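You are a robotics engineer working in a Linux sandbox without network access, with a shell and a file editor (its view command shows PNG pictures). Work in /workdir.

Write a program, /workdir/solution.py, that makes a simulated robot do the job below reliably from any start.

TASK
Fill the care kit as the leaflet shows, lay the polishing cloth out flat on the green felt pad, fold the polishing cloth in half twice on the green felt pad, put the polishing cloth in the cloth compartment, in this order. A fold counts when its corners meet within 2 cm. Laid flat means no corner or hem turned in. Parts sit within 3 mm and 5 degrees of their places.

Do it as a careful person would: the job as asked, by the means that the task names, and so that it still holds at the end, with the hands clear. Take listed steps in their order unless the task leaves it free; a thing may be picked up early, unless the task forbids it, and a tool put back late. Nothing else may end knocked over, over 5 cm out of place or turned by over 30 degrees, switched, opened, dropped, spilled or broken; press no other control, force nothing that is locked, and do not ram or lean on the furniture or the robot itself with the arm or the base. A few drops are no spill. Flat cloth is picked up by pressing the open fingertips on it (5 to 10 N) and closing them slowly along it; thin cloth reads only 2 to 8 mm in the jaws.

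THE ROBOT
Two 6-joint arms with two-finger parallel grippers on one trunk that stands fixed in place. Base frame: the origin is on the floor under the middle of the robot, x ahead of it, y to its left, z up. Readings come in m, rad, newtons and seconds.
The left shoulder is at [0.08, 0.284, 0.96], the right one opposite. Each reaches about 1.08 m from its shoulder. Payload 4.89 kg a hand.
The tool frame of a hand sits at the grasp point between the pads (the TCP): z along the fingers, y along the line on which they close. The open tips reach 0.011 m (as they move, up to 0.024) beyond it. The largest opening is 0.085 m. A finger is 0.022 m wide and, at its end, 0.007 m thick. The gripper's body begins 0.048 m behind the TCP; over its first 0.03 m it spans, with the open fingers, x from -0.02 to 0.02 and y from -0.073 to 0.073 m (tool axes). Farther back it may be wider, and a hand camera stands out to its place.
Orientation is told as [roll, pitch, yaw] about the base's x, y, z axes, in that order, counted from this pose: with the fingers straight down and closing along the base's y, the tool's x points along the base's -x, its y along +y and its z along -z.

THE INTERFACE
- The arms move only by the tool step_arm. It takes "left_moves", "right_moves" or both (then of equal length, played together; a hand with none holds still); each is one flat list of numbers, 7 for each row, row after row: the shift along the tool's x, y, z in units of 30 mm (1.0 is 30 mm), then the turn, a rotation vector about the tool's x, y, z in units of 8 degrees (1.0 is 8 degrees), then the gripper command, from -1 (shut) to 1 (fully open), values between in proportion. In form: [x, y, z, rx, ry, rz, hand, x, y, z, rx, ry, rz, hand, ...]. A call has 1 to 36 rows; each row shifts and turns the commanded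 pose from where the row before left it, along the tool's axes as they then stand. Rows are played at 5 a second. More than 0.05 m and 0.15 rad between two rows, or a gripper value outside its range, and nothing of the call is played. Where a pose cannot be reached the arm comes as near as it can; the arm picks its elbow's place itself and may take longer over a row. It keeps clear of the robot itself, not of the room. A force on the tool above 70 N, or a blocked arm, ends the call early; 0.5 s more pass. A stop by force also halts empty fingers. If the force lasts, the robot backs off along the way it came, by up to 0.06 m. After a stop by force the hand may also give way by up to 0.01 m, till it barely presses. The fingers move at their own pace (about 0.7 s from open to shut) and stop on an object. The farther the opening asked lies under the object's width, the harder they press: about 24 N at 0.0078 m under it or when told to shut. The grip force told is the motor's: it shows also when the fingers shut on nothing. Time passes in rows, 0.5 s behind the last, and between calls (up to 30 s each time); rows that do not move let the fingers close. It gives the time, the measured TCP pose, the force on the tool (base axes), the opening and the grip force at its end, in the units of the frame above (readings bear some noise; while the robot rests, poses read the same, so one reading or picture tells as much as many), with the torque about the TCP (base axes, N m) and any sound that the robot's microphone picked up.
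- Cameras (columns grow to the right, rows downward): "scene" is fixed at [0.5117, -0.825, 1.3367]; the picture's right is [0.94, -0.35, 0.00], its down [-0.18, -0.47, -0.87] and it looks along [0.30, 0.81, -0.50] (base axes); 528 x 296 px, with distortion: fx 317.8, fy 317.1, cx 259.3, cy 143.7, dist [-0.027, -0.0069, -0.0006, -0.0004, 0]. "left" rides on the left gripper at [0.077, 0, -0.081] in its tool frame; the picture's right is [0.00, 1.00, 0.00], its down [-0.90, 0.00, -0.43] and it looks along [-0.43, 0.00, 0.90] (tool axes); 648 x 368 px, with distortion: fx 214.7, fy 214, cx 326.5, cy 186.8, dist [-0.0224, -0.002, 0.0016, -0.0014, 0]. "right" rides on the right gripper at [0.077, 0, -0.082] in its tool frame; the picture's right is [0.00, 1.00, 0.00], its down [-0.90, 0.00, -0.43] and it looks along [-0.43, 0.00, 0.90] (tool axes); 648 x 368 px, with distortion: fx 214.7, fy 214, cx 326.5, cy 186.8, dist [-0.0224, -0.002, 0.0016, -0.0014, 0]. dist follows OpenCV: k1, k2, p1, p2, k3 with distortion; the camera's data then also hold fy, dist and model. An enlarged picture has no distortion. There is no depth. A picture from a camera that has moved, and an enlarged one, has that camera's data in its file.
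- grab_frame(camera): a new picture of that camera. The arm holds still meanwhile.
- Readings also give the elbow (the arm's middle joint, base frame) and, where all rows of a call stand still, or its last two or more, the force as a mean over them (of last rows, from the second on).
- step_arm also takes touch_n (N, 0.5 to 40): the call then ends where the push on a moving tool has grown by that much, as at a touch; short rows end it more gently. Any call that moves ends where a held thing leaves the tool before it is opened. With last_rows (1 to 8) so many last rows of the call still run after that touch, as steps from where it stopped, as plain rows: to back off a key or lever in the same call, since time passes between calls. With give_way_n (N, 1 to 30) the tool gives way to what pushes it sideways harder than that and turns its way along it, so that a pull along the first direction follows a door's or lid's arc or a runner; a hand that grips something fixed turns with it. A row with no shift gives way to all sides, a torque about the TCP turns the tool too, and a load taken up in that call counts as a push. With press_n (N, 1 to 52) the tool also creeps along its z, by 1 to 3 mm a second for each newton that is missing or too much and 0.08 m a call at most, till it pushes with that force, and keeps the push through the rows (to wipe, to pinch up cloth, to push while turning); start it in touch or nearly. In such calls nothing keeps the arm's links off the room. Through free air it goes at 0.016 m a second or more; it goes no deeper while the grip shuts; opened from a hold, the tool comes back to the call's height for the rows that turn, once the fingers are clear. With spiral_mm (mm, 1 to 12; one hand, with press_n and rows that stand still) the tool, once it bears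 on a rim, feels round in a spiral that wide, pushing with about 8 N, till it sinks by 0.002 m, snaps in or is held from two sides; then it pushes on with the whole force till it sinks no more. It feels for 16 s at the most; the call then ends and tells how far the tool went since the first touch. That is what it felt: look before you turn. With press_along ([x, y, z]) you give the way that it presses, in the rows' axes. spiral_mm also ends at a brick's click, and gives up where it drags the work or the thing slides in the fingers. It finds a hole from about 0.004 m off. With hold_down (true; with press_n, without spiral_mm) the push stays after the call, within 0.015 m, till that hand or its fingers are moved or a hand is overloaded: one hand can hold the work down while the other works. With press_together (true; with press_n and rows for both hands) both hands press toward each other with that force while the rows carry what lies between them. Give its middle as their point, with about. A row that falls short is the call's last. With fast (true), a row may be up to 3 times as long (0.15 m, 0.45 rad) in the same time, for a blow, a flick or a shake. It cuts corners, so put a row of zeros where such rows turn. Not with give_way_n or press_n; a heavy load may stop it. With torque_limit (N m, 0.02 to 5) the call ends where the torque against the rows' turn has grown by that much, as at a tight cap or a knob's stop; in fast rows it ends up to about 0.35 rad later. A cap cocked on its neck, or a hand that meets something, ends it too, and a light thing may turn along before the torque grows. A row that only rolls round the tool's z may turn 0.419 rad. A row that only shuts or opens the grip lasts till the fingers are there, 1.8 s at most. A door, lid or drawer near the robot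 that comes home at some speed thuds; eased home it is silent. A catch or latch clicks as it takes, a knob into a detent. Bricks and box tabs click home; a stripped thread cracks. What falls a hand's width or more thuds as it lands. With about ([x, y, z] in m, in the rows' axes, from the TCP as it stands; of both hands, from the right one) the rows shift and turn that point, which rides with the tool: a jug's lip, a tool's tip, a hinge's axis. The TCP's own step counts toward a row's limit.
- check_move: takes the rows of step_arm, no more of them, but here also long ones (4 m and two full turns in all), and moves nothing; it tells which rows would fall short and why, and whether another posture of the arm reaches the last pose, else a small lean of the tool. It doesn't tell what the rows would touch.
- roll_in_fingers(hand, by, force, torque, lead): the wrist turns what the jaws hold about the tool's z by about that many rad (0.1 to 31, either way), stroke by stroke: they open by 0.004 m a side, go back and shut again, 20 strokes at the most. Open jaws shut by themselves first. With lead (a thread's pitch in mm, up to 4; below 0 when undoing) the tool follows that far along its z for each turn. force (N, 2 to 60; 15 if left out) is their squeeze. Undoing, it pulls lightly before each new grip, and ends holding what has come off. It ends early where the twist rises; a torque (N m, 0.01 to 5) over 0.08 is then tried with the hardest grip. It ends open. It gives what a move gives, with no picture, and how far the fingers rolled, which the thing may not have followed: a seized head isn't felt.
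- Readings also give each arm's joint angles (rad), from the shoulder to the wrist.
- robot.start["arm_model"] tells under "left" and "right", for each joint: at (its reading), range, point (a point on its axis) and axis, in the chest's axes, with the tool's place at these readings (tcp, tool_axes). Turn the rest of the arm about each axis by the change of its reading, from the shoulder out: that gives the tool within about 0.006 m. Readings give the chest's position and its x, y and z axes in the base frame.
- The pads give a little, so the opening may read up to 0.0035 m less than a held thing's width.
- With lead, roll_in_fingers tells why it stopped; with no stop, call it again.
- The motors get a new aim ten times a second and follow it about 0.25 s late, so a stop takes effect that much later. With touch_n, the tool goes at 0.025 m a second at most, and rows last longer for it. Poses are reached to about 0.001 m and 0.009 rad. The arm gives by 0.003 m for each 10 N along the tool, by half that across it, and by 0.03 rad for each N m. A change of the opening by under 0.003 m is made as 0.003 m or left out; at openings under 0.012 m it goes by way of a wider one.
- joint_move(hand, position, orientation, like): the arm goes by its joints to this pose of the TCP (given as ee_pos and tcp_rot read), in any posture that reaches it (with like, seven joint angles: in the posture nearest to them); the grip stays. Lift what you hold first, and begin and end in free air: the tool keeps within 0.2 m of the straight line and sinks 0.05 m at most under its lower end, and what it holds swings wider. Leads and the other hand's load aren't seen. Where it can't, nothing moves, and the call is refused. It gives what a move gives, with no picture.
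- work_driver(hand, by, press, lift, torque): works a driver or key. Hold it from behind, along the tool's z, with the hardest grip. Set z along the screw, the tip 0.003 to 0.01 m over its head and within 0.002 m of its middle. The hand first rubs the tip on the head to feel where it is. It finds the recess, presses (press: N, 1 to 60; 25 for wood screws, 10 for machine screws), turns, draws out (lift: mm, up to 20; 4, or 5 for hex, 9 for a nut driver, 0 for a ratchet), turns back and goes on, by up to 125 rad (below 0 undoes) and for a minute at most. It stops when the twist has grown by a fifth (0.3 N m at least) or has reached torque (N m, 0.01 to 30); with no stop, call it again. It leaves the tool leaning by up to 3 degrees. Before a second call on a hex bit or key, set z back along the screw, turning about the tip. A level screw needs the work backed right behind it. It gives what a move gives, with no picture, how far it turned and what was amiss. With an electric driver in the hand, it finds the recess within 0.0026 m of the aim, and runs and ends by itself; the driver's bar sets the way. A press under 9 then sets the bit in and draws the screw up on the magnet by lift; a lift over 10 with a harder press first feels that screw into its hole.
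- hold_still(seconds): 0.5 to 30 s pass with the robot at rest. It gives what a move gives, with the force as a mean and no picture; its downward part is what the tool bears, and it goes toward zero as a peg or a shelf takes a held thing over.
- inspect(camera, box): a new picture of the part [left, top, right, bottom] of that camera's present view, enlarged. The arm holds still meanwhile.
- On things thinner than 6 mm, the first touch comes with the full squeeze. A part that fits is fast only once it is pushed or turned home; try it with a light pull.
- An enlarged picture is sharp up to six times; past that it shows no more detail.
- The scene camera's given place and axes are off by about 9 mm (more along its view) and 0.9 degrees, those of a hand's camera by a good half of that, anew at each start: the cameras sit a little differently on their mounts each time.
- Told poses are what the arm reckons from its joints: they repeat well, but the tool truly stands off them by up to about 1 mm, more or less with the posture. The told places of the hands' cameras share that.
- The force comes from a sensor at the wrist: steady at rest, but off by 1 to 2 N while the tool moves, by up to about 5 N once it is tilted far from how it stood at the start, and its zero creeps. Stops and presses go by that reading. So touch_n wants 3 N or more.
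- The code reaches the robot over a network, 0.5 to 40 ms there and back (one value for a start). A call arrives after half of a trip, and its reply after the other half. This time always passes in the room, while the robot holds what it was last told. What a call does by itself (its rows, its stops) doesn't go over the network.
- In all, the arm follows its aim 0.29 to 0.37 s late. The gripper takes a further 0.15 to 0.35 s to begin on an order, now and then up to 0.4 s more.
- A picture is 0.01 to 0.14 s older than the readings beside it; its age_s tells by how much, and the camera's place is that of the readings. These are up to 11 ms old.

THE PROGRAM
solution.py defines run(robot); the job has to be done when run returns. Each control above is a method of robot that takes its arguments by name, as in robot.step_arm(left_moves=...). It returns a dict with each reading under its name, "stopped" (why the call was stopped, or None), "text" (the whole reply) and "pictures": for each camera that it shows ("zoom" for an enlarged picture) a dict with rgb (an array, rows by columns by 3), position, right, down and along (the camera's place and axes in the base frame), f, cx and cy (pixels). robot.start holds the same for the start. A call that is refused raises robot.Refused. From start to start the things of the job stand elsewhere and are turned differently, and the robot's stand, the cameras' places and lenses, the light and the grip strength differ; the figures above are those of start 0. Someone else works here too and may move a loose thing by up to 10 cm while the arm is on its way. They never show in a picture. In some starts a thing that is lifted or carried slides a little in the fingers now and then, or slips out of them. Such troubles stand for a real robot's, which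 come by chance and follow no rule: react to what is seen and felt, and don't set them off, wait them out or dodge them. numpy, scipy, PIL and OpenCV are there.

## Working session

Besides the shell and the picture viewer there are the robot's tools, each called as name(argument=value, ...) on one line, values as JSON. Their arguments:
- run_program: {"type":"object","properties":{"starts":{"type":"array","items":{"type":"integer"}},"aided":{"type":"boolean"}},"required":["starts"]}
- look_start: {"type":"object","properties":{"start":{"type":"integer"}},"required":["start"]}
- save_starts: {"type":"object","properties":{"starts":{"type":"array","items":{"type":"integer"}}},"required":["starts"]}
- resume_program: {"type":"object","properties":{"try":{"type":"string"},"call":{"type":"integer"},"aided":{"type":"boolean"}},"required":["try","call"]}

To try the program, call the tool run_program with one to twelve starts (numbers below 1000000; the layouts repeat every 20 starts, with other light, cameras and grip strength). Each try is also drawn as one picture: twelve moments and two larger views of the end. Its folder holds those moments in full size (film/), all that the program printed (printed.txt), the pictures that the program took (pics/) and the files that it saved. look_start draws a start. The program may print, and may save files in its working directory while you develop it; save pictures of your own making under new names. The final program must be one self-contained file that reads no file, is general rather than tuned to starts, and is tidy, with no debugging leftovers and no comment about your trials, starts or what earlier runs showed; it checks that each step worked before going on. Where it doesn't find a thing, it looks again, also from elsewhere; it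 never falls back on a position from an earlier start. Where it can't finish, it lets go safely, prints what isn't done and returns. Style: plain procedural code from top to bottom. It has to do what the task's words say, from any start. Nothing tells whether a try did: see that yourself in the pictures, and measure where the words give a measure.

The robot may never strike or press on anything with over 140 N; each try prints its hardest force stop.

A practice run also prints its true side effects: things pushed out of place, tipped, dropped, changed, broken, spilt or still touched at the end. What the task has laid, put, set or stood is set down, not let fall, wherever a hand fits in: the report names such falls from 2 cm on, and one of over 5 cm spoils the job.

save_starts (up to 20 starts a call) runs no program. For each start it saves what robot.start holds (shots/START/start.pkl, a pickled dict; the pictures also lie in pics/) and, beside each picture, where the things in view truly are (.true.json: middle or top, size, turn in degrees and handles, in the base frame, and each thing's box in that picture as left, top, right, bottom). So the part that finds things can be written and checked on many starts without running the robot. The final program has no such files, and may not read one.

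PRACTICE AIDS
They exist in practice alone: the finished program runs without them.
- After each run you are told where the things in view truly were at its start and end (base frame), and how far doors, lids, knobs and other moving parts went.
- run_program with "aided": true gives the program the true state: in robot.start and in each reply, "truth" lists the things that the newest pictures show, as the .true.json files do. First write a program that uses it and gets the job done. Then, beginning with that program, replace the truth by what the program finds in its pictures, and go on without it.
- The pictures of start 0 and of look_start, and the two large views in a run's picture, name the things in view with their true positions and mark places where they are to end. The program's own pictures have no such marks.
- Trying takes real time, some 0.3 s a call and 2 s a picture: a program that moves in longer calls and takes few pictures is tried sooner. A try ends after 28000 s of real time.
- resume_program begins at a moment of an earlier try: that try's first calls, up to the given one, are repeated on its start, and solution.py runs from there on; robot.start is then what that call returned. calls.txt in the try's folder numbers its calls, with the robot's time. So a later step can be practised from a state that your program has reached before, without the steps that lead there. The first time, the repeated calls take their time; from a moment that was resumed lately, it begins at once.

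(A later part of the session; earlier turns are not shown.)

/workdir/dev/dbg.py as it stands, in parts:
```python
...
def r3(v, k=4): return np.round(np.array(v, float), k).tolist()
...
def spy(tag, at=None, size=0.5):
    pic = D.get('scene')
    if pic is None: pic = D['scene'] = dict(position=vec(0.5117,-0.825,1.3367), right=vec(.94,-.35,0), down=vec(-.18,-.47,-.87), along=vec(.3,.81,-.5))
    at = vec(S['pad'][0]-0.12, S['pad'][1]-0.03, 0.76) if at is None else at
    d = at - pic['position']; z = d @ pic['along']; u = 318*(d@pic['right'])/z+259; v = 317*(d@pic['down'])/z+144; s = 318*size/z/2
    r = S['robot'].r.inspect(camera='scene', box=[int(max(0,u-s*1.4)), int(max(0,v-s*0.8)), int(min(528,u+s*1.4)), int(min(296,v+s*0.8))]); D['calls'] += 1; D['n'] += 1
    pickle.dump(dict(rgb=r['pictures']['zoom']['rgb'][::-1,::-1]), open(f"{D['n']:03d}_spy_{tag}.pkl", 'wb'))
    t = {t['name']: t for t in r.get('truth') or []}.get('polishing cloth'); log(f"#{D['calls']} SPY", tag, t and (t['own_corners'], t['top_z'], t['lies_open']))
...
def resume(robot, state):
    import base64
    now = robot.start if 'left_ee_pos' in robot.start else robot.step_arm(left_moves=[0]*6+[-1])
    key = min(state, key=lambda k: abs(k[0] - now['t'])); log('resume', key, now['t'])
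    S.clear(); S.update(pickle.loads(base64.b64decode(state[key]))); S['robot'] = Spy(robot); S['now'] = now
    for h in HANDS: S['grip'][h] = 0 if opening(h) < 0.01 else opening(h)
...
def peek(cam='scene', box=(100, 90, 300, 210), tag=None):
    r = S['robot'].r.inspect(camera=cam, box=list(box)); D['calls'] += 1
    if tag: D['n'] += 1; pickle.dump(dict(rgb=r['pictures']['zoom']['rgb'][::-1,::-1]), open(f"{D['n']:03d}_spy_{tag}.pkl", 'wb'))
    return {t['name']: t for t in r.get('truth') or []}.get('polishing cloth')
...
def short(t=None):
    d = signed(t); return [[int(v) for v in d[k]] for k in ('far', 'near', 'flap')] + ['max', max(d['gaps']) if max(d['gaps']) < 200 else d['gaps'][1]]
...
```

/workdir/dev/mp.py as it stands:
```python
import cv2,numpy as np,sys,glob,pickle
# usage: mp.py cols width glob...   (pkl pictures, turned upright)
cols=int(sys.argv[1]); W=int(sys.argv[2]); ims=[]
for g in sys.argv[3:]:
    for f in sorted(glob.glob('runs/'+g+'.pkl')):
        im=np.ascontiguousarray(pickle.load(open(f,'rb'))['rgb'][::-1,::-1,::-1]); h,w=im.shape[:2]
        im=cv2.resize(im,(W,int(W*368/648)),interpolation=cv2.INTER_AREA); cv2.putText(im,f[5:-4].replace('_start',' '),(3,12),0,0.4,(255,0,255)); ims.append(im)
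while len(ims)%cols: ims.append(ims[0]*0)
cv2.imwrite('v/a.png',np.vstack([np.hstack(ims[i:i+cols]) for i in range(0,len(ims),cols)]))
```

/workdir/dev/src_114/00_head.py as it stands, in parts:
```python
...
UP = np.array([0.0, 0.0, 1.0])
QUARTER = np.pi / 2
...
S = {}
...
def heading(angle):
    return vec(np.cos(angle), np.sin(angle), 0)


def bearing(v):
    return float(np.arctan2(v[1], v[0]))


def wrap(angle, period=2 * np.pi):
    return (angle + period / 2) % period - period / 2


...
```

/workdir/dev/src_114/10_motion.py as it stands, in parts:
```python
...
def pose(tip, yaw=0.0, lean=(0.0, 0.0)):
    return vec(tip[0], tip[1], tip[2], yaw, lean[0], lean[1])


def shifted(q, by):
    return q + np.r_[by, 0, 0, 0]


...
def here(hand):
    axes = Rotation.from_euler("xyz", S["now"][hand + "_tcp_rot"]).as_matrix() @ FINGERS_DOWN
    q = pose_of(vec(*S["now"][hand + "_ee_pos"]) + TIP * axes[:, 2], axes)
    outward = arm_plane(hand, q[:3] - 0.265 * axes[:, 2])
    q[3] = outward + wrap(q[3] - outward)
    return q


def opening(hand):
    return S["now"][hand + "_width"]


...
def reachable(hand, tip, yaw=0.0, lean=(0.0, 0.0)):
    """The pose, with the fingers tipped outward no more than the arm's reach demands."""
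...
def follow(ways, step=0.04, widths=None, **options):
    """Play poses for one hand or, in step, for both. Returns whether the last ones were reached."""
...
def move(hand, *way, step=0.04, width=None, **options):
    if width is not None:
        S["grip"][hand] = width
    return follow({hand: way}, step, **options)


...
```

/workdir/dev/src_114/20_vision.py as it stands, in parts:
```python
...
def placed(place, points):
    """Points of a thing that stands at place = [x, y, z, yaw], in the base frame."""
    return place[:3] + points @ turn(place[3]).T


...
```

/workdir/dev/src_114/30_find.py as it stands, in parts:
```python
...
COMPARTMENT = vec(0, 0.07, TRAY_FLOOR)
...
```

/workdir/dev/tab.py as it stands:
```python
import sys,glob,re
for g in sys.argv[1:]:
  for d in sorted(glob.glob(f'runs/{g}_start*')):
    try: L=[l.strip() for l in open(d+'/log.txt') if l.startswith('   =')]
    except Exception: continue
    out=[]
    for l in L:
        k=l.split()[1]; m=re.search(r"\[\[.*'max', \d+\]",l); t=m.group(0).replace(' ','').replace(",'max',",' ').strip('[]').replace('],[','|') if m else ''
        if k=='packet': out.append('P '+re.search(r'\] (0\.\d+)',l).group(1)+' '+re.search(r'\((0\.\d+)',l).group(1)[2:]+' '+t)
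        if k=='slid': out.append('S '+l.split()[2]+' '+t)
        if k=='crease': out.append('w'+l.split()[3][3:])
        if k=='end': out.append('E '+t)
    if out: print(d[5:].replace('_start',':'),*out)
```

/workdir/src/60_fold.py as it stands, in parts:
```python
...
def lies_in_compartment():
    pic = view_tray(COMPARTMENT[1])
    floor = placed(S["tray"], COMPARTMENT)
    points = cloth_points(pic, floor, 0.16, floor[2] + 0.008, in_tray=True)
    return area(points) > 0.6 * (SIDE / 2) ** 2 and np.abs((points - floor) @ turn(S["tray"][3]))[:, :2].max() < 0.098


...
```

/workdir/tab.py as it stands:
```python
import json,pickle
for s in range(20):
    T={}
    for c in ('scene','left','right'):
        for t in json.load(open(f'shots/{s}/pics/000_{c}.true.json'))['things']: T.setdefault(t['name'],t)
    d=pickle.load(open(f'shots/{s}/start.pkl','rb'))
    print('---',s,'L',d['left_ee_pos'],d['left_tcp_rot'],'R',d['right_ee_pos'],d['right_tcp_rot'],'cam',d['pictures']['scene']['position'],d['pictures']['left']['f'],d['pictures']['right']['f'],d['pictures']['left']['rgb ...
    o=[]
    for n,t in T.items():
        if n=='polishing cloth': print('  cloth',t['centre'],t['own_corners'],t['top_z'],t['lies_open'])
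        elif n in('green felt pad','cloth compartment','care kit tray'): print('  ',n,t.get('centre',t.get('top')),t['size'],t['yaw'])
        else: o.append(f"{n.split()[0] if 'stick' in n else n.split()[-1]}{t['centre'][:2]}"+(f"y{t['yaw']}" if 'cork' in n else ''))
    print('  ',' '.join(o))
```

```bash
cd /workdir; python3 dev/mp.py 3 520 '117_start344/*overhang*' '117_start352/*overhang*' '117_start353/*overhang*' $(for s in 344 352 353; do ls runs/117_start$s/*look_down.pkl | tail -1 | sed 's/runs\///;s/.pkl//'; done) '117_start345/*overhang*' $(for s in 345 343; do ls runs/117_start$s/*look_down.pkl | tail -1 | sed 's/runs\///;s/.pkl//'; done); for s in 344 352 353 345; do grep "grasp_crease\|lay_in" runs/117_start$s/log.txt | cut -c1-200; done
```

```text
#215 t=418.0 take_packet/grasp_crease r q=[0.5967, 0.1125, 0.7397, -1.5724, 1.203, 0.0007] F=[-3.4, -3.8, 0.4] w=0.0481  
#216 t=420.2 grasp_crease/work_jaws r q=[0.5881, 0.1123, 0.7432, -1.569, 1.208, 0.0022] F=[-1.9, -3.9, 2.9] w=0.0036  
#217 t=426.5 stow_cloth/lay_in_compartment r q=[0.7287, -0.1964, 0.9232, -1.5775, 0.494, -0.0054] F=[-1.2, -1.5, 0.3] w=0.0032  
#218 t=428.6 stow_cloth/lay_in_compartment r q=[0.7835, -0.1963, 0.8847, -1.5804, 0.401, -0.0018] F=[-1.0, -1.5, 0.3] w=0.0032  
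#219 t=432.0 stow_cloth/lay_in_compartment r q=[0.9211, -0.1963, 0.763, -1.5743, 0.197, 0.0023] F=[-0.8, -0.6, 0.4] w=0.0032  
#220 t=435.1 stow_cloth/lay_in_compartment r q=[0.9293, -0.1964, 0.8633, -1.5743, 0.199, 0.0023] F=[-0.4, -1.1, 0.5] w=0.022  
#185 t=366.1 take_packet/grasp_crease r q=[0.6004, 0.1114, 0.7401, -1.5732, 1.206, -0.0081] F=[-2.2, -1.2, -0.6] w=0.0481  
#186 t=368.3 grasp_crease/work_jaws r q=[0.5904, 0.1112, 0.7431, -1.5696, 1.206, -0.0012] F=[-6.4, -1.4, 1.2] w=0.0035  
#187 t=374.6 stow_cloth/lay_in_compartment r q=[0.7302, -0.1997, 0.9229, -1.57, 0.494, 0.0046] F=[-1.0, -1.1, -0.5] w=0.0032  
#188 t=376.6 stow_cloth/lay_in_compartment r q=[0.7827, -0.1988, 0.8851, -1.5594, 0.405, 0.0015] F=[-0.7, -0.7, 0.8] w=0.0032  
#189 t=380.1 stow_cloth/lay_in_compartment r q=[0.9202, -0.1981, 0.7622, -1.5616, 0.196, -0.0022] F=[-0.4, -0.7, 0.5] w=0.0032  
#190 t=382.9 stow_cloth/lay_in_compartment r q=[0.9283, -0.1992, 0.8625, -1.5618, 0.196, -0.0003] F=[-0.4, -1.4, 0.9] w=0.0224  
#189 t=364.1 take_packet/grasp_crease r q=[0.5947, 0.1086, 0.7384, -1.5704, 1.201, 0.0031] F=[0.2, -2.7, -2.6] w=0.0484  
#190 t=366.4 grasp_crease/work_jaws r q=[0.5857, 0.109, 0.7434, -1.5705, 1.208, -0.0062] F=[2.1, -2.8, 3.0] w=0.0028  
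#191 t=372.7 stow_cloth/lay_in_compartment r q=[0.729, -0.1973, 0.9201, -1.5765, 0.49, -0.0007] F=[-0.4, -0.8, -1.1] w=0.0024  
#192 t=374.7 stow_cloth/lay_in_compartment r q=[0.7825, -0.1974, 0.8845, -1.5786, 0.403, -0.0001] F=[-0.2, -1.5, -1.1] w=0.0024  
#193 t=378.2 stow_cloth/lay_in_compartment r q=[0.9207, -0.1984, 0.7624, -1.58, 0.202, -0.0019] F=[-0.7, -0.9, 0.3] w=0.0024  
#194 t=381.3 stow_cloth/lay_in_compartment r q=[0.9288, -0.1983, 0.862, -1.58, 0.202, -0.0019] F=[-0.4, -0.5, -0.7] w=0.0216  
#188 t=354.3 take_packet/grasp_crease r q=[0.5935, 0.1051, 0.7396, -1.5696, 1.206, -0.0012] F=[-0.6, 0.1, 1.4] w=0.0484  
#189 t=356.6 grasp_crease/work_jaws r q=[0.585, 0.1053, 0.7432, -1.5731, 1.202, 0.0049] F=[0.6, 0.1, 4.2] w=0.0028  
#190 t=362.8 stow_cloth/lay_in_compartment r q=[0.7264, -0.1943, 0.9252, -1.5857, 0.4969, -0.0126] F=[-0.5, 0.0, -0.2] w=0.0028  
#191 t=364.8 stow_cloth/lay_in_compartment r q=[0.782, -0.1945, 0.8845, -1.5894, 0.4001, -0.0003] F=[-0.7, -0.2, 0.1] w=0.0028  
#192 t=368.2 stow_cloth/lay_in_compartment r q=[0.9201, -0.1974, 0.763, -1.5847, 0.1989, -0.0058] F=[-0.6, 0.1, 0.5] w=0.0028  
#193 t=371.2 stow_cloth/lay_in_compartment r q=[0.9283, -0.1971, 0.8632, -1.5847, 0.1989, -0.0058] F=[-0.2, -0.1, 0.0] w=0.0216  
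```

View /workdir/v/a.png

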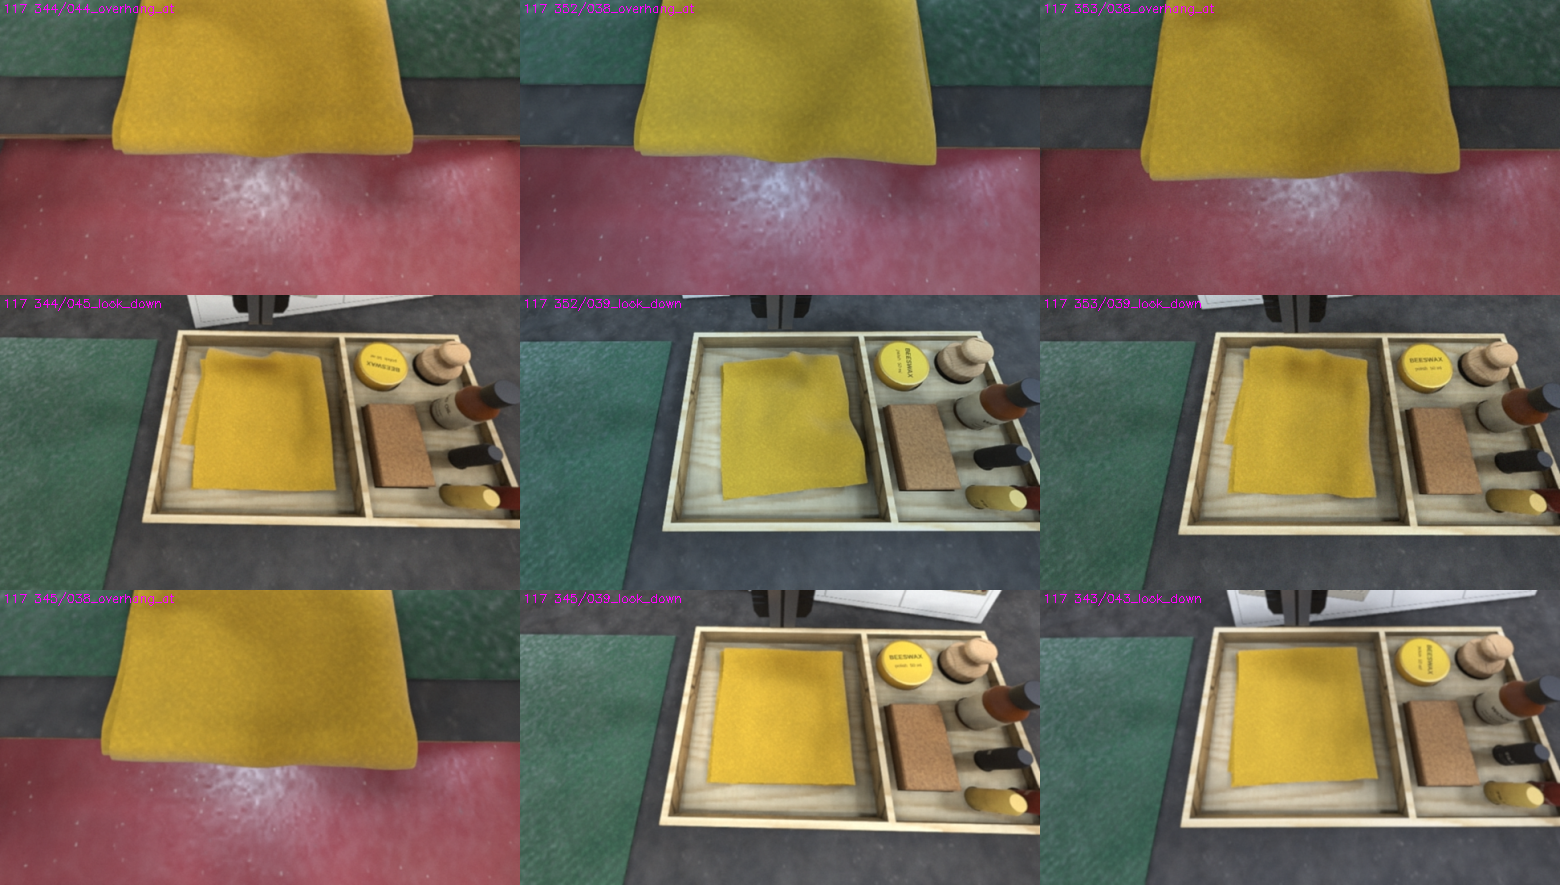

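```bash
cd /workdir; python3 dev/tab.py 10[0-8] 117 | cut -c1-170
```

```text
103:121 P 0.952 767 -2,8,1|8,-2,0|-8,-1,2] 14 S 0.015 0,9,1|6,-2,0|-3,0,2] 9 w033 E -3,9,-3|-10,-3,0|6,3,-2] 14
103:130 P 0.957 757 -1,14,0|3,8,-1|-1,-1,4] 14 S 0.012 -2,13,0|6,3,-1|-2,1,4] 13 w035 E -2,9,-1|-8,1,0|6,1,-2] 12
103:300 P 0.928 765 -4,14,0|5,-5,-1|0,2,4] 15 S 0.016 -4,14,0|11,-6,-2|-2,2,4] 16 w031 E 0,13,-3|-10,-6,0|7,2,-2] 17
103:303 P 0.962 756 0,7,0|2,4,-2|-2,0,2] 7 S 0.013 0,6,0|6,-2,-2|-3,3,2] 10 w029 E -2,5,-4|-9,-4,0|8,2,-2] 14
103:305 P 0.976 757 2,3,1|3,2,-1|-4,0,2] 8 S 0.011 2,4,1|4,0,-1|-3,1,2] 6 w036 E -3,3,-5|-8,-4,0|4,2,-2] 10
103:307 P 0.96 759 2,4,1|2,9,-2|4,0,2] 9 S 0.013 2,4,1|5,5,-1|-2,0,2] 7 w027 E -5,3,-2|-8,0,1|6,2,-2] 13
103:309 P 0.958 755 -2,5,0|7,-1,-1|-2,0,4] 8 S 0.014 -3,5,0|7,-4,0|-2,2,3] 10 w032 E -1,5,-4|-9,-4,0|7,2,-2] 14
103:312 P 0.953 759 -3,14,0|7,0,-1|-6,4,2] 16 S 0.012 -2,13,1|6,-1,-1|-5,4,2] 15 w036 E -2,6,-3|-10,-3,0|7,2,-2] 13
103:314 P 0.957 757 -2,8,0|2,1,-1|-8,4,2] 13 S 0.013 -2,9,0|2,-1,-1|-5,4,2] 12 w029 E -1,6,-2|-8,-5,0|8,2,-2] 13
103:316 P 0.954 755 -2,4,1|5,-3,0|0,-2,4] 7 S 0.01 -1,3,0|5,-4,0|-1,0,4] 6 w032 E -4,2,-5|-9,-7,0|6,0,-4] 12
108:321 P 0.962 755 0,3,0|1,3,-1|0,0,4] 5 S 0.006 0,3,0|7,-3,0|-2,3,3] 9 S 0.017 0,2,0|8,-3,0|-3,4,3] 10 w033 E -2,3,-4|-9,-5,0|8,3,-2] 15
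108:322 P 0.94 765 -4,16,0|6,2,-2|-1,6,2] 16 S 0.016 -5,16,0|10,-1,-1|-4,6,2] 18 w032 E 0,11,-4|-9,-2,0|6,2,-2] 15
108:324 P 0.964 755 -3,4,1|3,1,-1|0,0,2] 5 S 0.011 -2,4,1|7,-3,-1|-2,2,2] 9 w043 E -2,2,-4|-8,-4,0|6,3,-2] 12
108:326 P 0.968 756 -1,4,2|2,-2,0|-4,-1,3] 7 S 0.012 -1,5,1|2,-3,-1|0,0,3] 6 w029 E -3,3,-4|-10,-8,0|6,2,-2] 13
108:328 P 0.94 758 4,-1,1|-3,1,-2|2,-4,2] 9 S 0.01 4,-1,1|16,-9,0|-7,1,2] 18 w028 E -7,0,-5|-12,-5,0|6,-2,-2] 15
108:330 P 0.957 758 0,5,1|1,6,0|2,-4,2] 9 S 0.009 1,5,1|6,1,0|0,-1,2] 6 w032 E -3,6,-1|-7,-1,0|6,2,-2] 11
108:333 P 0.967 755 -1,3,1|2,7,-1|0,0,2] 7 S 0.013 0,4,1|8,0,-1|-2,3,2] 8 w029 E -3,3,-2|-10,-2,0|6,2,-2] 12
108:335 P 0.968 756 0,4,0|1,1,-1|-4,0,2] 6 S 0.013 0,4,0|3,-2,0|-2,2,2] 7 w029 E -3,4,-3|-10,-7,0|6,2,-2] 14
108:337 P 0.959 755 1,4,1|2,1,-1|0,2,2] 6 S 0.013 1,4,1|6,-2,-1|-4,2,2] 8 w027 E -2,4,-3|-11,-5,0|8,4,-2] 16
108:338 P 0.927 761 3,8,1|-1,3,-2|6,-2,2] 10 S 0.009 2,8,1|7,-2,-1|-2,-2,2] 9 w033 E -2,10,-6|-7,-2,0|4,2,-3] 12
108:339 P 0.897 763 -1,12,0|-3,8,-1|3,8,2] 18 S -0.02 -1,11,1|25,-14,0|-16,20,0] 43 S 0.016 -2,10,1|35,-22,0|-22,24,0] 57 w027 E 10,14,-2|-42,-26,0|30,19,-2] 68
117:342 P 0.951 758 -3,7,2|12,4,10|-10,0,7] 17 S 0.011 -1,7,1|7,3,6|-5,1,8] 14 w032 E -4,4,-5|-16,-1,0|6,2,-4] 16
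117:343 P 0.961 755 0,4,1|1,2,-2|2,2,2] 6 S 0.015 1,4,1|8,-5,-1|-4,4,2] 12 w029 E -3,4,-3|-12,-7,0|8,4,-2] 16
117:344 P 0.966 756 -1,4,1|0,1,-1|-4,-2,3] 7 S 0.012 -1,4,1|3,-2,0|-4,0,2] 7 w036 E -2,2,-3|-44,-34,0|22,2,-2] 56
117:345 P 0.959 757 -5,11,1|4,-3,-1|-6,0,2] 13 S 0.016 -5,10,1|6,-2,0|-6,0,2] 13 w028 E -1,5,-3|-10,-5,0|6,0,-2] 12
117:346 P 0.976 754 -1,4,1|2,0,-1|4,0,3] 6 S 0.015 -1,4,1|11,-6,0|-3,3,2] 13 w029 E -5,1,-2|-15,-8,0|8,6,-1] 20
117:347 P 0.968 756 -1,8,0|4,-2,-2|-4,4,2] 12 S 0.013 0,7,0|6,-4,-2|-5,4,2] 13 w041 E -3,3,-9|-11,-8,0|9,4,-4] 19
117:348 P 0.96 755 -2,3,0|1,2,-2|0,2,2] 5 S 0.014 -1,4,0|10,-4,-2|-4,5,2] 13 w032 E -4,2,-4|-9,-4,0|8,5,-3] 15
117:349 P 0.976 755 -2,10,0|5,2,0|-2,5,3] 11 S 0.015 -1,10,1|12,-3,0|-8,8,2] 20 w031 E -2,7,-3|-14,-4,0|9,6,-2] 19
117:352 P 0.948 757 2,3,1|-1,4,0|2,0,2] 4 S 0.01 2,3,1|9,-4,-1|-4,4,2] 10 w035 E -4,0,-2|-74,-7,0|37,-8,-1] 76
117:353 P 0.965 758 -1,8,1|6,0,-1|-6,6,2] 14 S 0.014 -2,8,1|7,-1,-1|-6,6,2] 15 w028 E -3,7,-2|-46,-24,0|22,2,-1] 52
```

```bash
cd /workdir; diff dev/src_108/60_fold.py src/60_fold.py; diff <(sed -n '/folding the cloth and/,/the job$/p' runs/108_start321/solution.py) <(sed -n '/folding the cloth and/,/the job$/p' runs/117_start344/solution.py) | wc -l;  python3 dev/mp.py 3 520 '108_start32[1246]/*overhang*' '108_start33[03]/*overhang*'; grep "STATE packet" runs/117*/log.txt; grep -h "grasp_crease" runs/108_start3[23][0-8]/log.txt | grep work_jaws | cut -c1-170
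```

```text
226,227c226,227
<     """Come down on the packet with the open fingertips and draw it along, till they stand over the table's edge."""
<     move("right", shifted(way_down[0], 0.08 * UP), shifted(way_down[0], 0.016 * UP), width=0.04)
---
>     """Come down on the packet with the shut fingertips and draw it along, till they stand over the table's edge."""
>     move("right", shifted(way_down[0], 0.08 * UP), shifted(way_down[0], 0.016 * UP), width=0)
231c231
<     last = pose(vec(S["edge"] - 0.007, y, here("right")[2] - 0.002))
---
>     last = pose(vec(S["edge"] - 0.002, y, here("right")[2] - 0.002))
243a244,245
>     ironing = [(0.003, 0.0123), (0.013, 0.0063), (0.015, 0.0033)]
>     seating = [(0.015, 0.0103), (0.02, 0.0103), (0.02, 0.0033)]
245c247
<                   for behind, height in ((0.003, 0.0123), (0.013, 0.0063), (0.015, 0.0033))], crease[1])
---
>                   for behind, height in ironing + seating], crease[1])
288c290
<             draw_to_edge([pose(vec(S["edge"] + 0.011 - juts, y, pad_top() + height)) for height in (0.0083, 0.0013)], y)
---
>             draw_to_edge([pose(vec(S["edge"] + 0.016 - juts, y, pad_top() + height)) for height in (0.0083, 0.0013)], y)
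21
runs/117_start342/log.txt:STATE packet 180
runs/117_start343/log.txt:STATE packet 194
runs/117_start344/log.txt:STATE packet 202
runs/117_start345/log.txt:STATE packet 175
runs/117_start346/log.txt:STATE packet 178
runs/117_start347/log.txt:STATE packet 174
runs/117_start348/log.txt:STATE packet 200
runs/117_start349/log.txt:STATE packet 190
runs/117_start352/log.txt:STATE packet 172
runs/117_start353/log.txt:STATE packet 176
#194 t=367.1 grasp_crease/work_jaws r q=[0.6343, 0.1217, 0.7432, -1.571, 1.208, -0.0002] F=[0.5, -0.6, -0.1] w=0.0033  
#251 t=466.7 grasp_crease/work_jaws r q=[0.6356, 0.1047, 0.7432, -1.5718, 1.208, 0.0078] F=[-0.3, 1.8, 4.4] w=0.0032  
#187 t=382.2 grasp_crease/work_jaws r q=[0.5899, 0.11, 0.7433, -1.5724, 1.206, 0.0007] F=[4.8, -3.8, 3.3] w=0.0043  
#236 t=424.6 grasp_crease/work_jaws r q=[0.5886, 0.1101, 0.7431, -1.567, 1.204, 0.0046] F=[0.8, -2.1, 0.4] w=0.0029  
#199 t=385.8 grasp_crease/work_jaws r q=[0.6403, 0.1109, 0.7437, -1.5731, 1.204, 0.0049] F=[-0.1, 2.7, 2.0] w=0.0028  
#188 t=381.9 grasp_crease/work_jaws r q=[0.5903, 0.1114, 0.7438, -1.5704, 1.208, 0.0031] F=[-0.4, 1.3, 3.1] w=0.0032  
#199 t=369.7 grasp_crease/work_jaws r q=[0.5867, 0.109, 0.743, -1.5716, 1.208, -0.0036] F=[1.5, -0.2, 2.0] w=0.0029  
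#192 t=376.0 grasp_crease/work_jaws r q=[0.5869, 0.1103, 0.7432, -1.5696, 1.204, -0.005] F=[-0.6, -2.7, -0.1] w=0.0029  
#209 t=391.4 grasp_crease/work_jaws r q=[0.5876, 0.108, 0.7433, -1.5684, 1.21, 0.0055] F=[1.0, -2.2, 2.1] w=0.0027  
#218 t=419.5 grasp_crease/work_jaws r q=[0.5906, 0.0919, 0.7437, -1.5744, 1.208, -0.0017] F=[0.6, -2.9, 2.7] w=0.0033  
```

View /workdir/v/a.png

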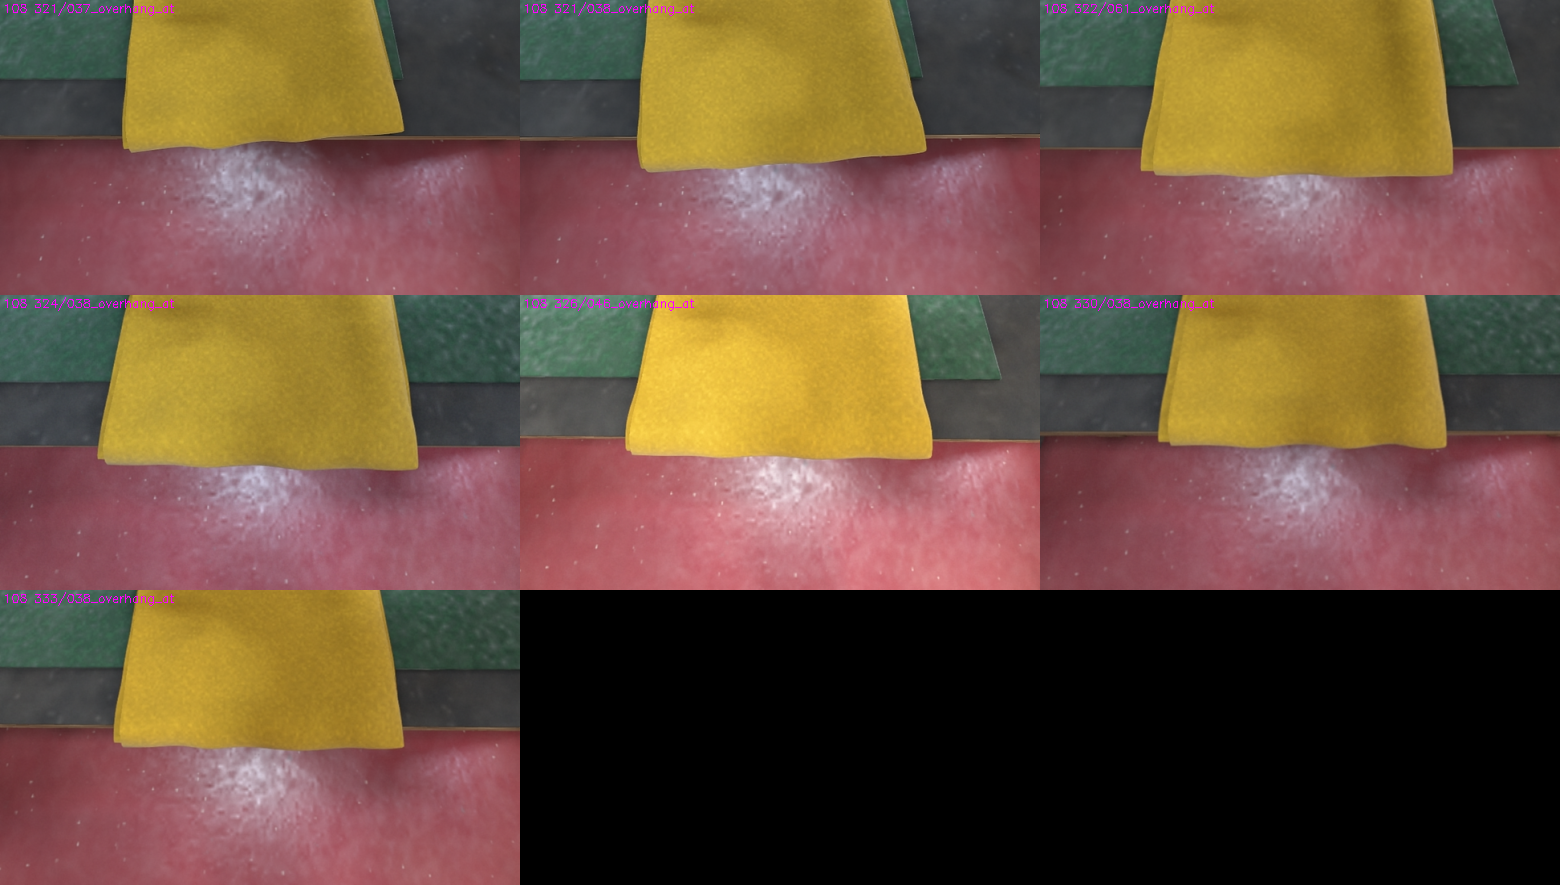

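```bash
cd /workdir; for d in runs/117_* runs/108_* runs/103_* runs/095_*; do echo -n "${d#runs/} "; grep "draw_onto_pad/drag" $d/log.txt | tail -1 | grep -o "w=[0-9.]*" | tr '\n' ' '; grep "= pinch\|= hem" $d/log.txt | cut -c5-50 | tr '\n' ' '; grep "pinch_middles/pinch" $d/log.txt | sed -n 5,6p | grep -o "F=.*w=[0-9.]*" | sed 's/F=\[.*, //' | tr '\n' ' '; echo; done | grep pinch | sed 's/_start/:/;s/pinch //g;s/True/T/g;s/0\.00//g' | cut -c1-150; python3 dev/mp.py 3 520 '117_start351/04[3-9]*' '117_start350/*look_down*' >/dev/null; ls runs/117_start351 | tail -22 | head -10
```

```text
117:342 w=17  T [2, 2]  hem T [2, 2] 7.8] w=61 8.8] w=43 
117:343 w=16  T [2, 2]  hem T [2, 2] 8.5] w=2 8.7] w=2 
117:344 w=16  T [2, 2]  hem T [2, 23] 8.4] w=2 8.2] w=72 
117:345 w=16  T [2, 2]  hem T [2, 2] 7.8] w=2 9.2] w=2 
117:346 w=16  T [21, 21]  hem T [21, 21] 8.2] w=21 8.3] w=21 
117:347 w=17  T [19, 19]  hem T [19, 19] 8.5] w=43 8.9] w=6 
117:348 w=16  T [2, 2]  hem T [2, 24] 7.6] w=72 9.1] w=2 
117:349 w=15  T [19, 19]  hem T [19, 19] 7.8] w=19 9.2] w=19 
117:350 w=12  False [0.0296, 0.0296]  False [0.0296, 0.0296]  False [0.0299, 0.0296]  False [0.0299, 0.0296] 7.4] w=44 9.5] w=48 
117:352 w=16  T [19, 19]  hem T [19, 24] 6.9] w=19 8.9] w=19 
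117:353 w=16  T [2, 2]  hem T [2, 2] 7.4] w=2 9.2] w=2 
108:321 w=17  T [2, 2]  hem T [2, 2] 6.7] w=2 7.0] w=2 
108:322 w=14  T [22, 22]  hem T [22, 22] 6.6] w=22 8.1] w=22 
108:324 w=15  T [2, 2]  hem T [2, 2] 7.4] w=6 9.9] w=48 
108:326 w=16  T [19, 19]  hem T [19, 19] 8.1] w=19 9.4] w=53 
108:328 w=16  T [2, 2]  hem T [2, 2] 6.4] w=2 8.0] w=2 
108:330 w=15  T [2, 2]  hem T [2, 2] 7.7] w=2 9.3] w=2 
108:333 w=16  T [2, 2]  hem T [2, 2] 8.6] w=2 8.0] w=2 
108:335 w=16  T [21, 21]  hem T [21, 21] 7.7] w=21 8.1] w=52 
108:337 w=17  T [21, 21]  hem T [21, 21] 7.5] w=21 8.6] w=21 
108:338 w=15  False [0.03, 0.03]  T [19, 19]  hem T [19, 19] 8.5] w=11 8.3] w=19 
108:339 w=16  False [0.03, 0.03]  T [2, 2]  hem T [2, 2] 8.8] w=2 7.6] w=2 
103:121 w=15  T [19, 19]  hem T [19, 19] 8.0] w=19 6.3] w=19 
103:130 w=16  T [19, 19]  hem T [19, 19] 7.7] w=19 8.9] w=19 
103:300 w=17  T [24, 17]  hem T [2, 2] 8.1] w=24 7.1] w=61 
103:303 w=17  T [2, 2]  hem T [2, 2] 8.5] w=2 8.7] w=2 
103:305 w=16  T [2, 2]  hem T [2, 2] 7.7] w=2 8.5] w=2 
103:307 w=16  T [2, 2]  hem T [2, 2] 7.1] w=2 8.5] w=2 
103:309 w=15  T [2, 2]  hem T [2, 2] 7.7] w=2 9.3] w=2 
103:312 w=16  T [2, 2]  hem T [2, 2] 7.8] w=2 9.4] w=2 
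103:314 w=16  T [19, 19]  hem T [19, 19] 8.6] w=19 9.4] w=19 
103:316 w=16  T [19, 19]  hem T [19, 19] 6.8] w=7 9.1] w=7 
095:120 w=16  T [19, 19]  hem T [19, 19] 5.4] w=19 6.3] w=19 
095:128 w=17  T [2, 2]  hem T [2, 2] 5.9] w=2 6.5] w=2 
095:134 w=16  T [2, 2]  hem T [2, 2] 6.3] w=2 6.8] w=2 
095:135 w=15  T [21, 21]  hem T [21, 21] 5.2] w=21 7.9] w=4 
095:136 w=17  T [19, 19]  hem False [0.0564, 0.0564]  hem T [19, 24] 7.1] w=19 7.9] w=19 
095:139 w=16  T [2, 2]  hem False [0.042, 0.0116] 6.0] w=2 6.4] w=2 
095:142 w=15  T [19, 15]  hem T [15, 19] 6.6] w=19 5.9] w=15 
095:143 w=16  T [21, 21]  hem T [21, 21] 5.8] w=21 6.1] w=21 
095:144 w=15  T [19, 19]  hem T [19, 19] 5.3] w=19 7.0] w=33 
095:145 w=17  T [21, 21]  hem T [21, 21] 5.8] w=21 7.2] w=21 
034_pack_part.pkl
035_pick_part.pkl
036_pack_part.pkl
037_pick_part.pkl
038_pack_part.pkl
039_pick_part.pkl
040_pack_part.pkl
041_look_down.pkl
042_sight_cloth.pkl
043_look_down.pkl
```

```bash
cd /workdir; python3 - <<'E'
import cv2,glob
f=sorted(glob.glob('runs/117_start351/film/*')); print([x.split('/')[-1] for x in f])
E
python3 dev/mp.py 2 648 '117_start351/04[4-9]*'; grep "cloth" runs/117_start351/log.txt | tail -4 | cut -c1-250
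```

```text
['00_0s.png', '01_27s.png', '02_46s.png', '03_69s.png', '04_92s.png', '05_110s.png', '06_140s.png', '07_165s.png', '08_213s.png', '09_270s.png', '10_316s.png', '11_386s.png']
#202 t=315.7 spread_cloth/grasp_tip l q=[0.7129, 0.5269, 0.7478, 0.956, 0.3836, 0.5432] F=[0.0, -0.1, 0.1] w=0.0281  
   cloth ([[0.651, 0.549, 0.741], [0.829, 0.372, 0.77], [0.648, 0.166, 0.744], [0.585, 0.359, 0.599]], 0.773, 0.7) [246, 249, 253, 275, 298, 383]
#216 t=369.4 spread_cloth/lay_corner_down l q=[0.9334, 0.0781, 0.8289, -2.1515, 0.1814, 0.0298] F=[-0.5, 0.1, -1.6] w=0.0316  
   cloth ([[0.951, 0.147, 0.744], [0.932, 0.087, 0.762], [0.784, 0.018, 0.741], [0.701, 0.294, 0.744]], 0.795, 0.51) [65, 165, 211, 288, 290, 311]
```

View /workdir/v/a.png

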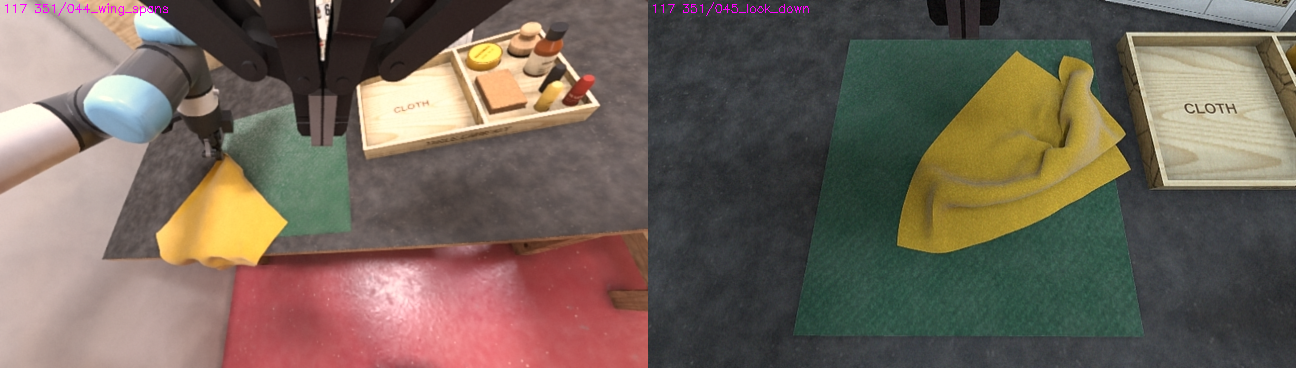

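```bash
cd /workdir; cp dev/src_114/60_fold.py src/
cat > dev/x23.tpl <<'E'

P = dict(X0=-0.135, pics=True); P.update(PARAMS); globals().update(P)
def st(tag):
    q = here('right'); t = peek(box=(100, 60, 400, 230)); c = np.array(t['own_corners'])[S['order']]
    print(tag, 'hand', r3(q[:3] * 1000, 0), 'corners-hand', np.round((c - q[:3]) * 1000).astype(int).tolist())
    if pics: spy(tag, q[:3] - 0.06 * UP, 0.25)
def lay_in_compartment():
    ahead = heading(wrap(S["tray"][3], np.pi))
    floor, q = placed(S["tray"], COMPARTMENT), here("right")
    def at(x, height, pitch):
        return reachable("right", floor + x * ahead + height * UP, bearing(ahead) - QUARTER, pitch * ahead[:2])
    peel = [pose(q[:3] + (x, 0, z), -QUARTER, (pitch, 0)) for x, z, pitch in ((0, 0.04, 1.0), (0.03, 0.1, 0.7), (0.08, 0.18, 0.5))]
    move("right", *peel, at(X0, 0.18, 0.5), step=0.02); st('hang')
    move("right", at(X0, 0.155, 0.5), step=0.014); st('low')
    move("right", *([at(-0.135, 0.155, 0.5)] if X0 < -0.14 else []), at(-0.08, 0.14, 0.4), step=0.014); st('wall')
    move("right", at(-0.02, 0.09, 0.3), step=0.014); st('over')
    move("right", at(0.03, 0.045, 0.2), at(0.058, 0.018, 0.2), step=0.014)
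    q = here("right")
    follow({"right": [q, q, shifted(q, 0.01 * UP + 0.008 * ahead), shifted(q, 0.1 * UP + 0.008 * ahead)]}, 0.015, [0.022] * 4)
def run(robot):
    resume(robot, STATE)
    print('w', opening('right')); lay_in_compartment(); print(lies_in_compartment(), short())
E
cat dev/st.py; dev/x.sh x23 'dict()' '117_start344/packet.state 117_start352/packet.state'
```

```text
import sys,glob,pickle,base64,re,os
out={}
for g in sys.argv[1].split():
    g,_,call=g.partition(':')
    for f in glob.glob('runs/'+g):
        tag=os.path.basename(f)[:-6]; d=os.path.dirname(f); log=open(d+'/log.txt').read()
        if call: t=float(re.search(r'#'+call+r' t=([\d.]+) ',log).group(1))
        else: t=float(re.findall(r' t=([\d.]+) ',log[:log.index('STATE '+tag)])[-1])
        s=pickle.load(open(f,'rb')); out[(t,round(float(s['pad'][0]),2),round(float(s['pad'][1]),2))]=base64.b64encode(pickle.dumps(s)).decode()
print('STATE =',out)
print([k for k in out],file=sys.stderr)
[(390.0, 0.79, 0.12), (338.1, 0.8, 0.12)]
```

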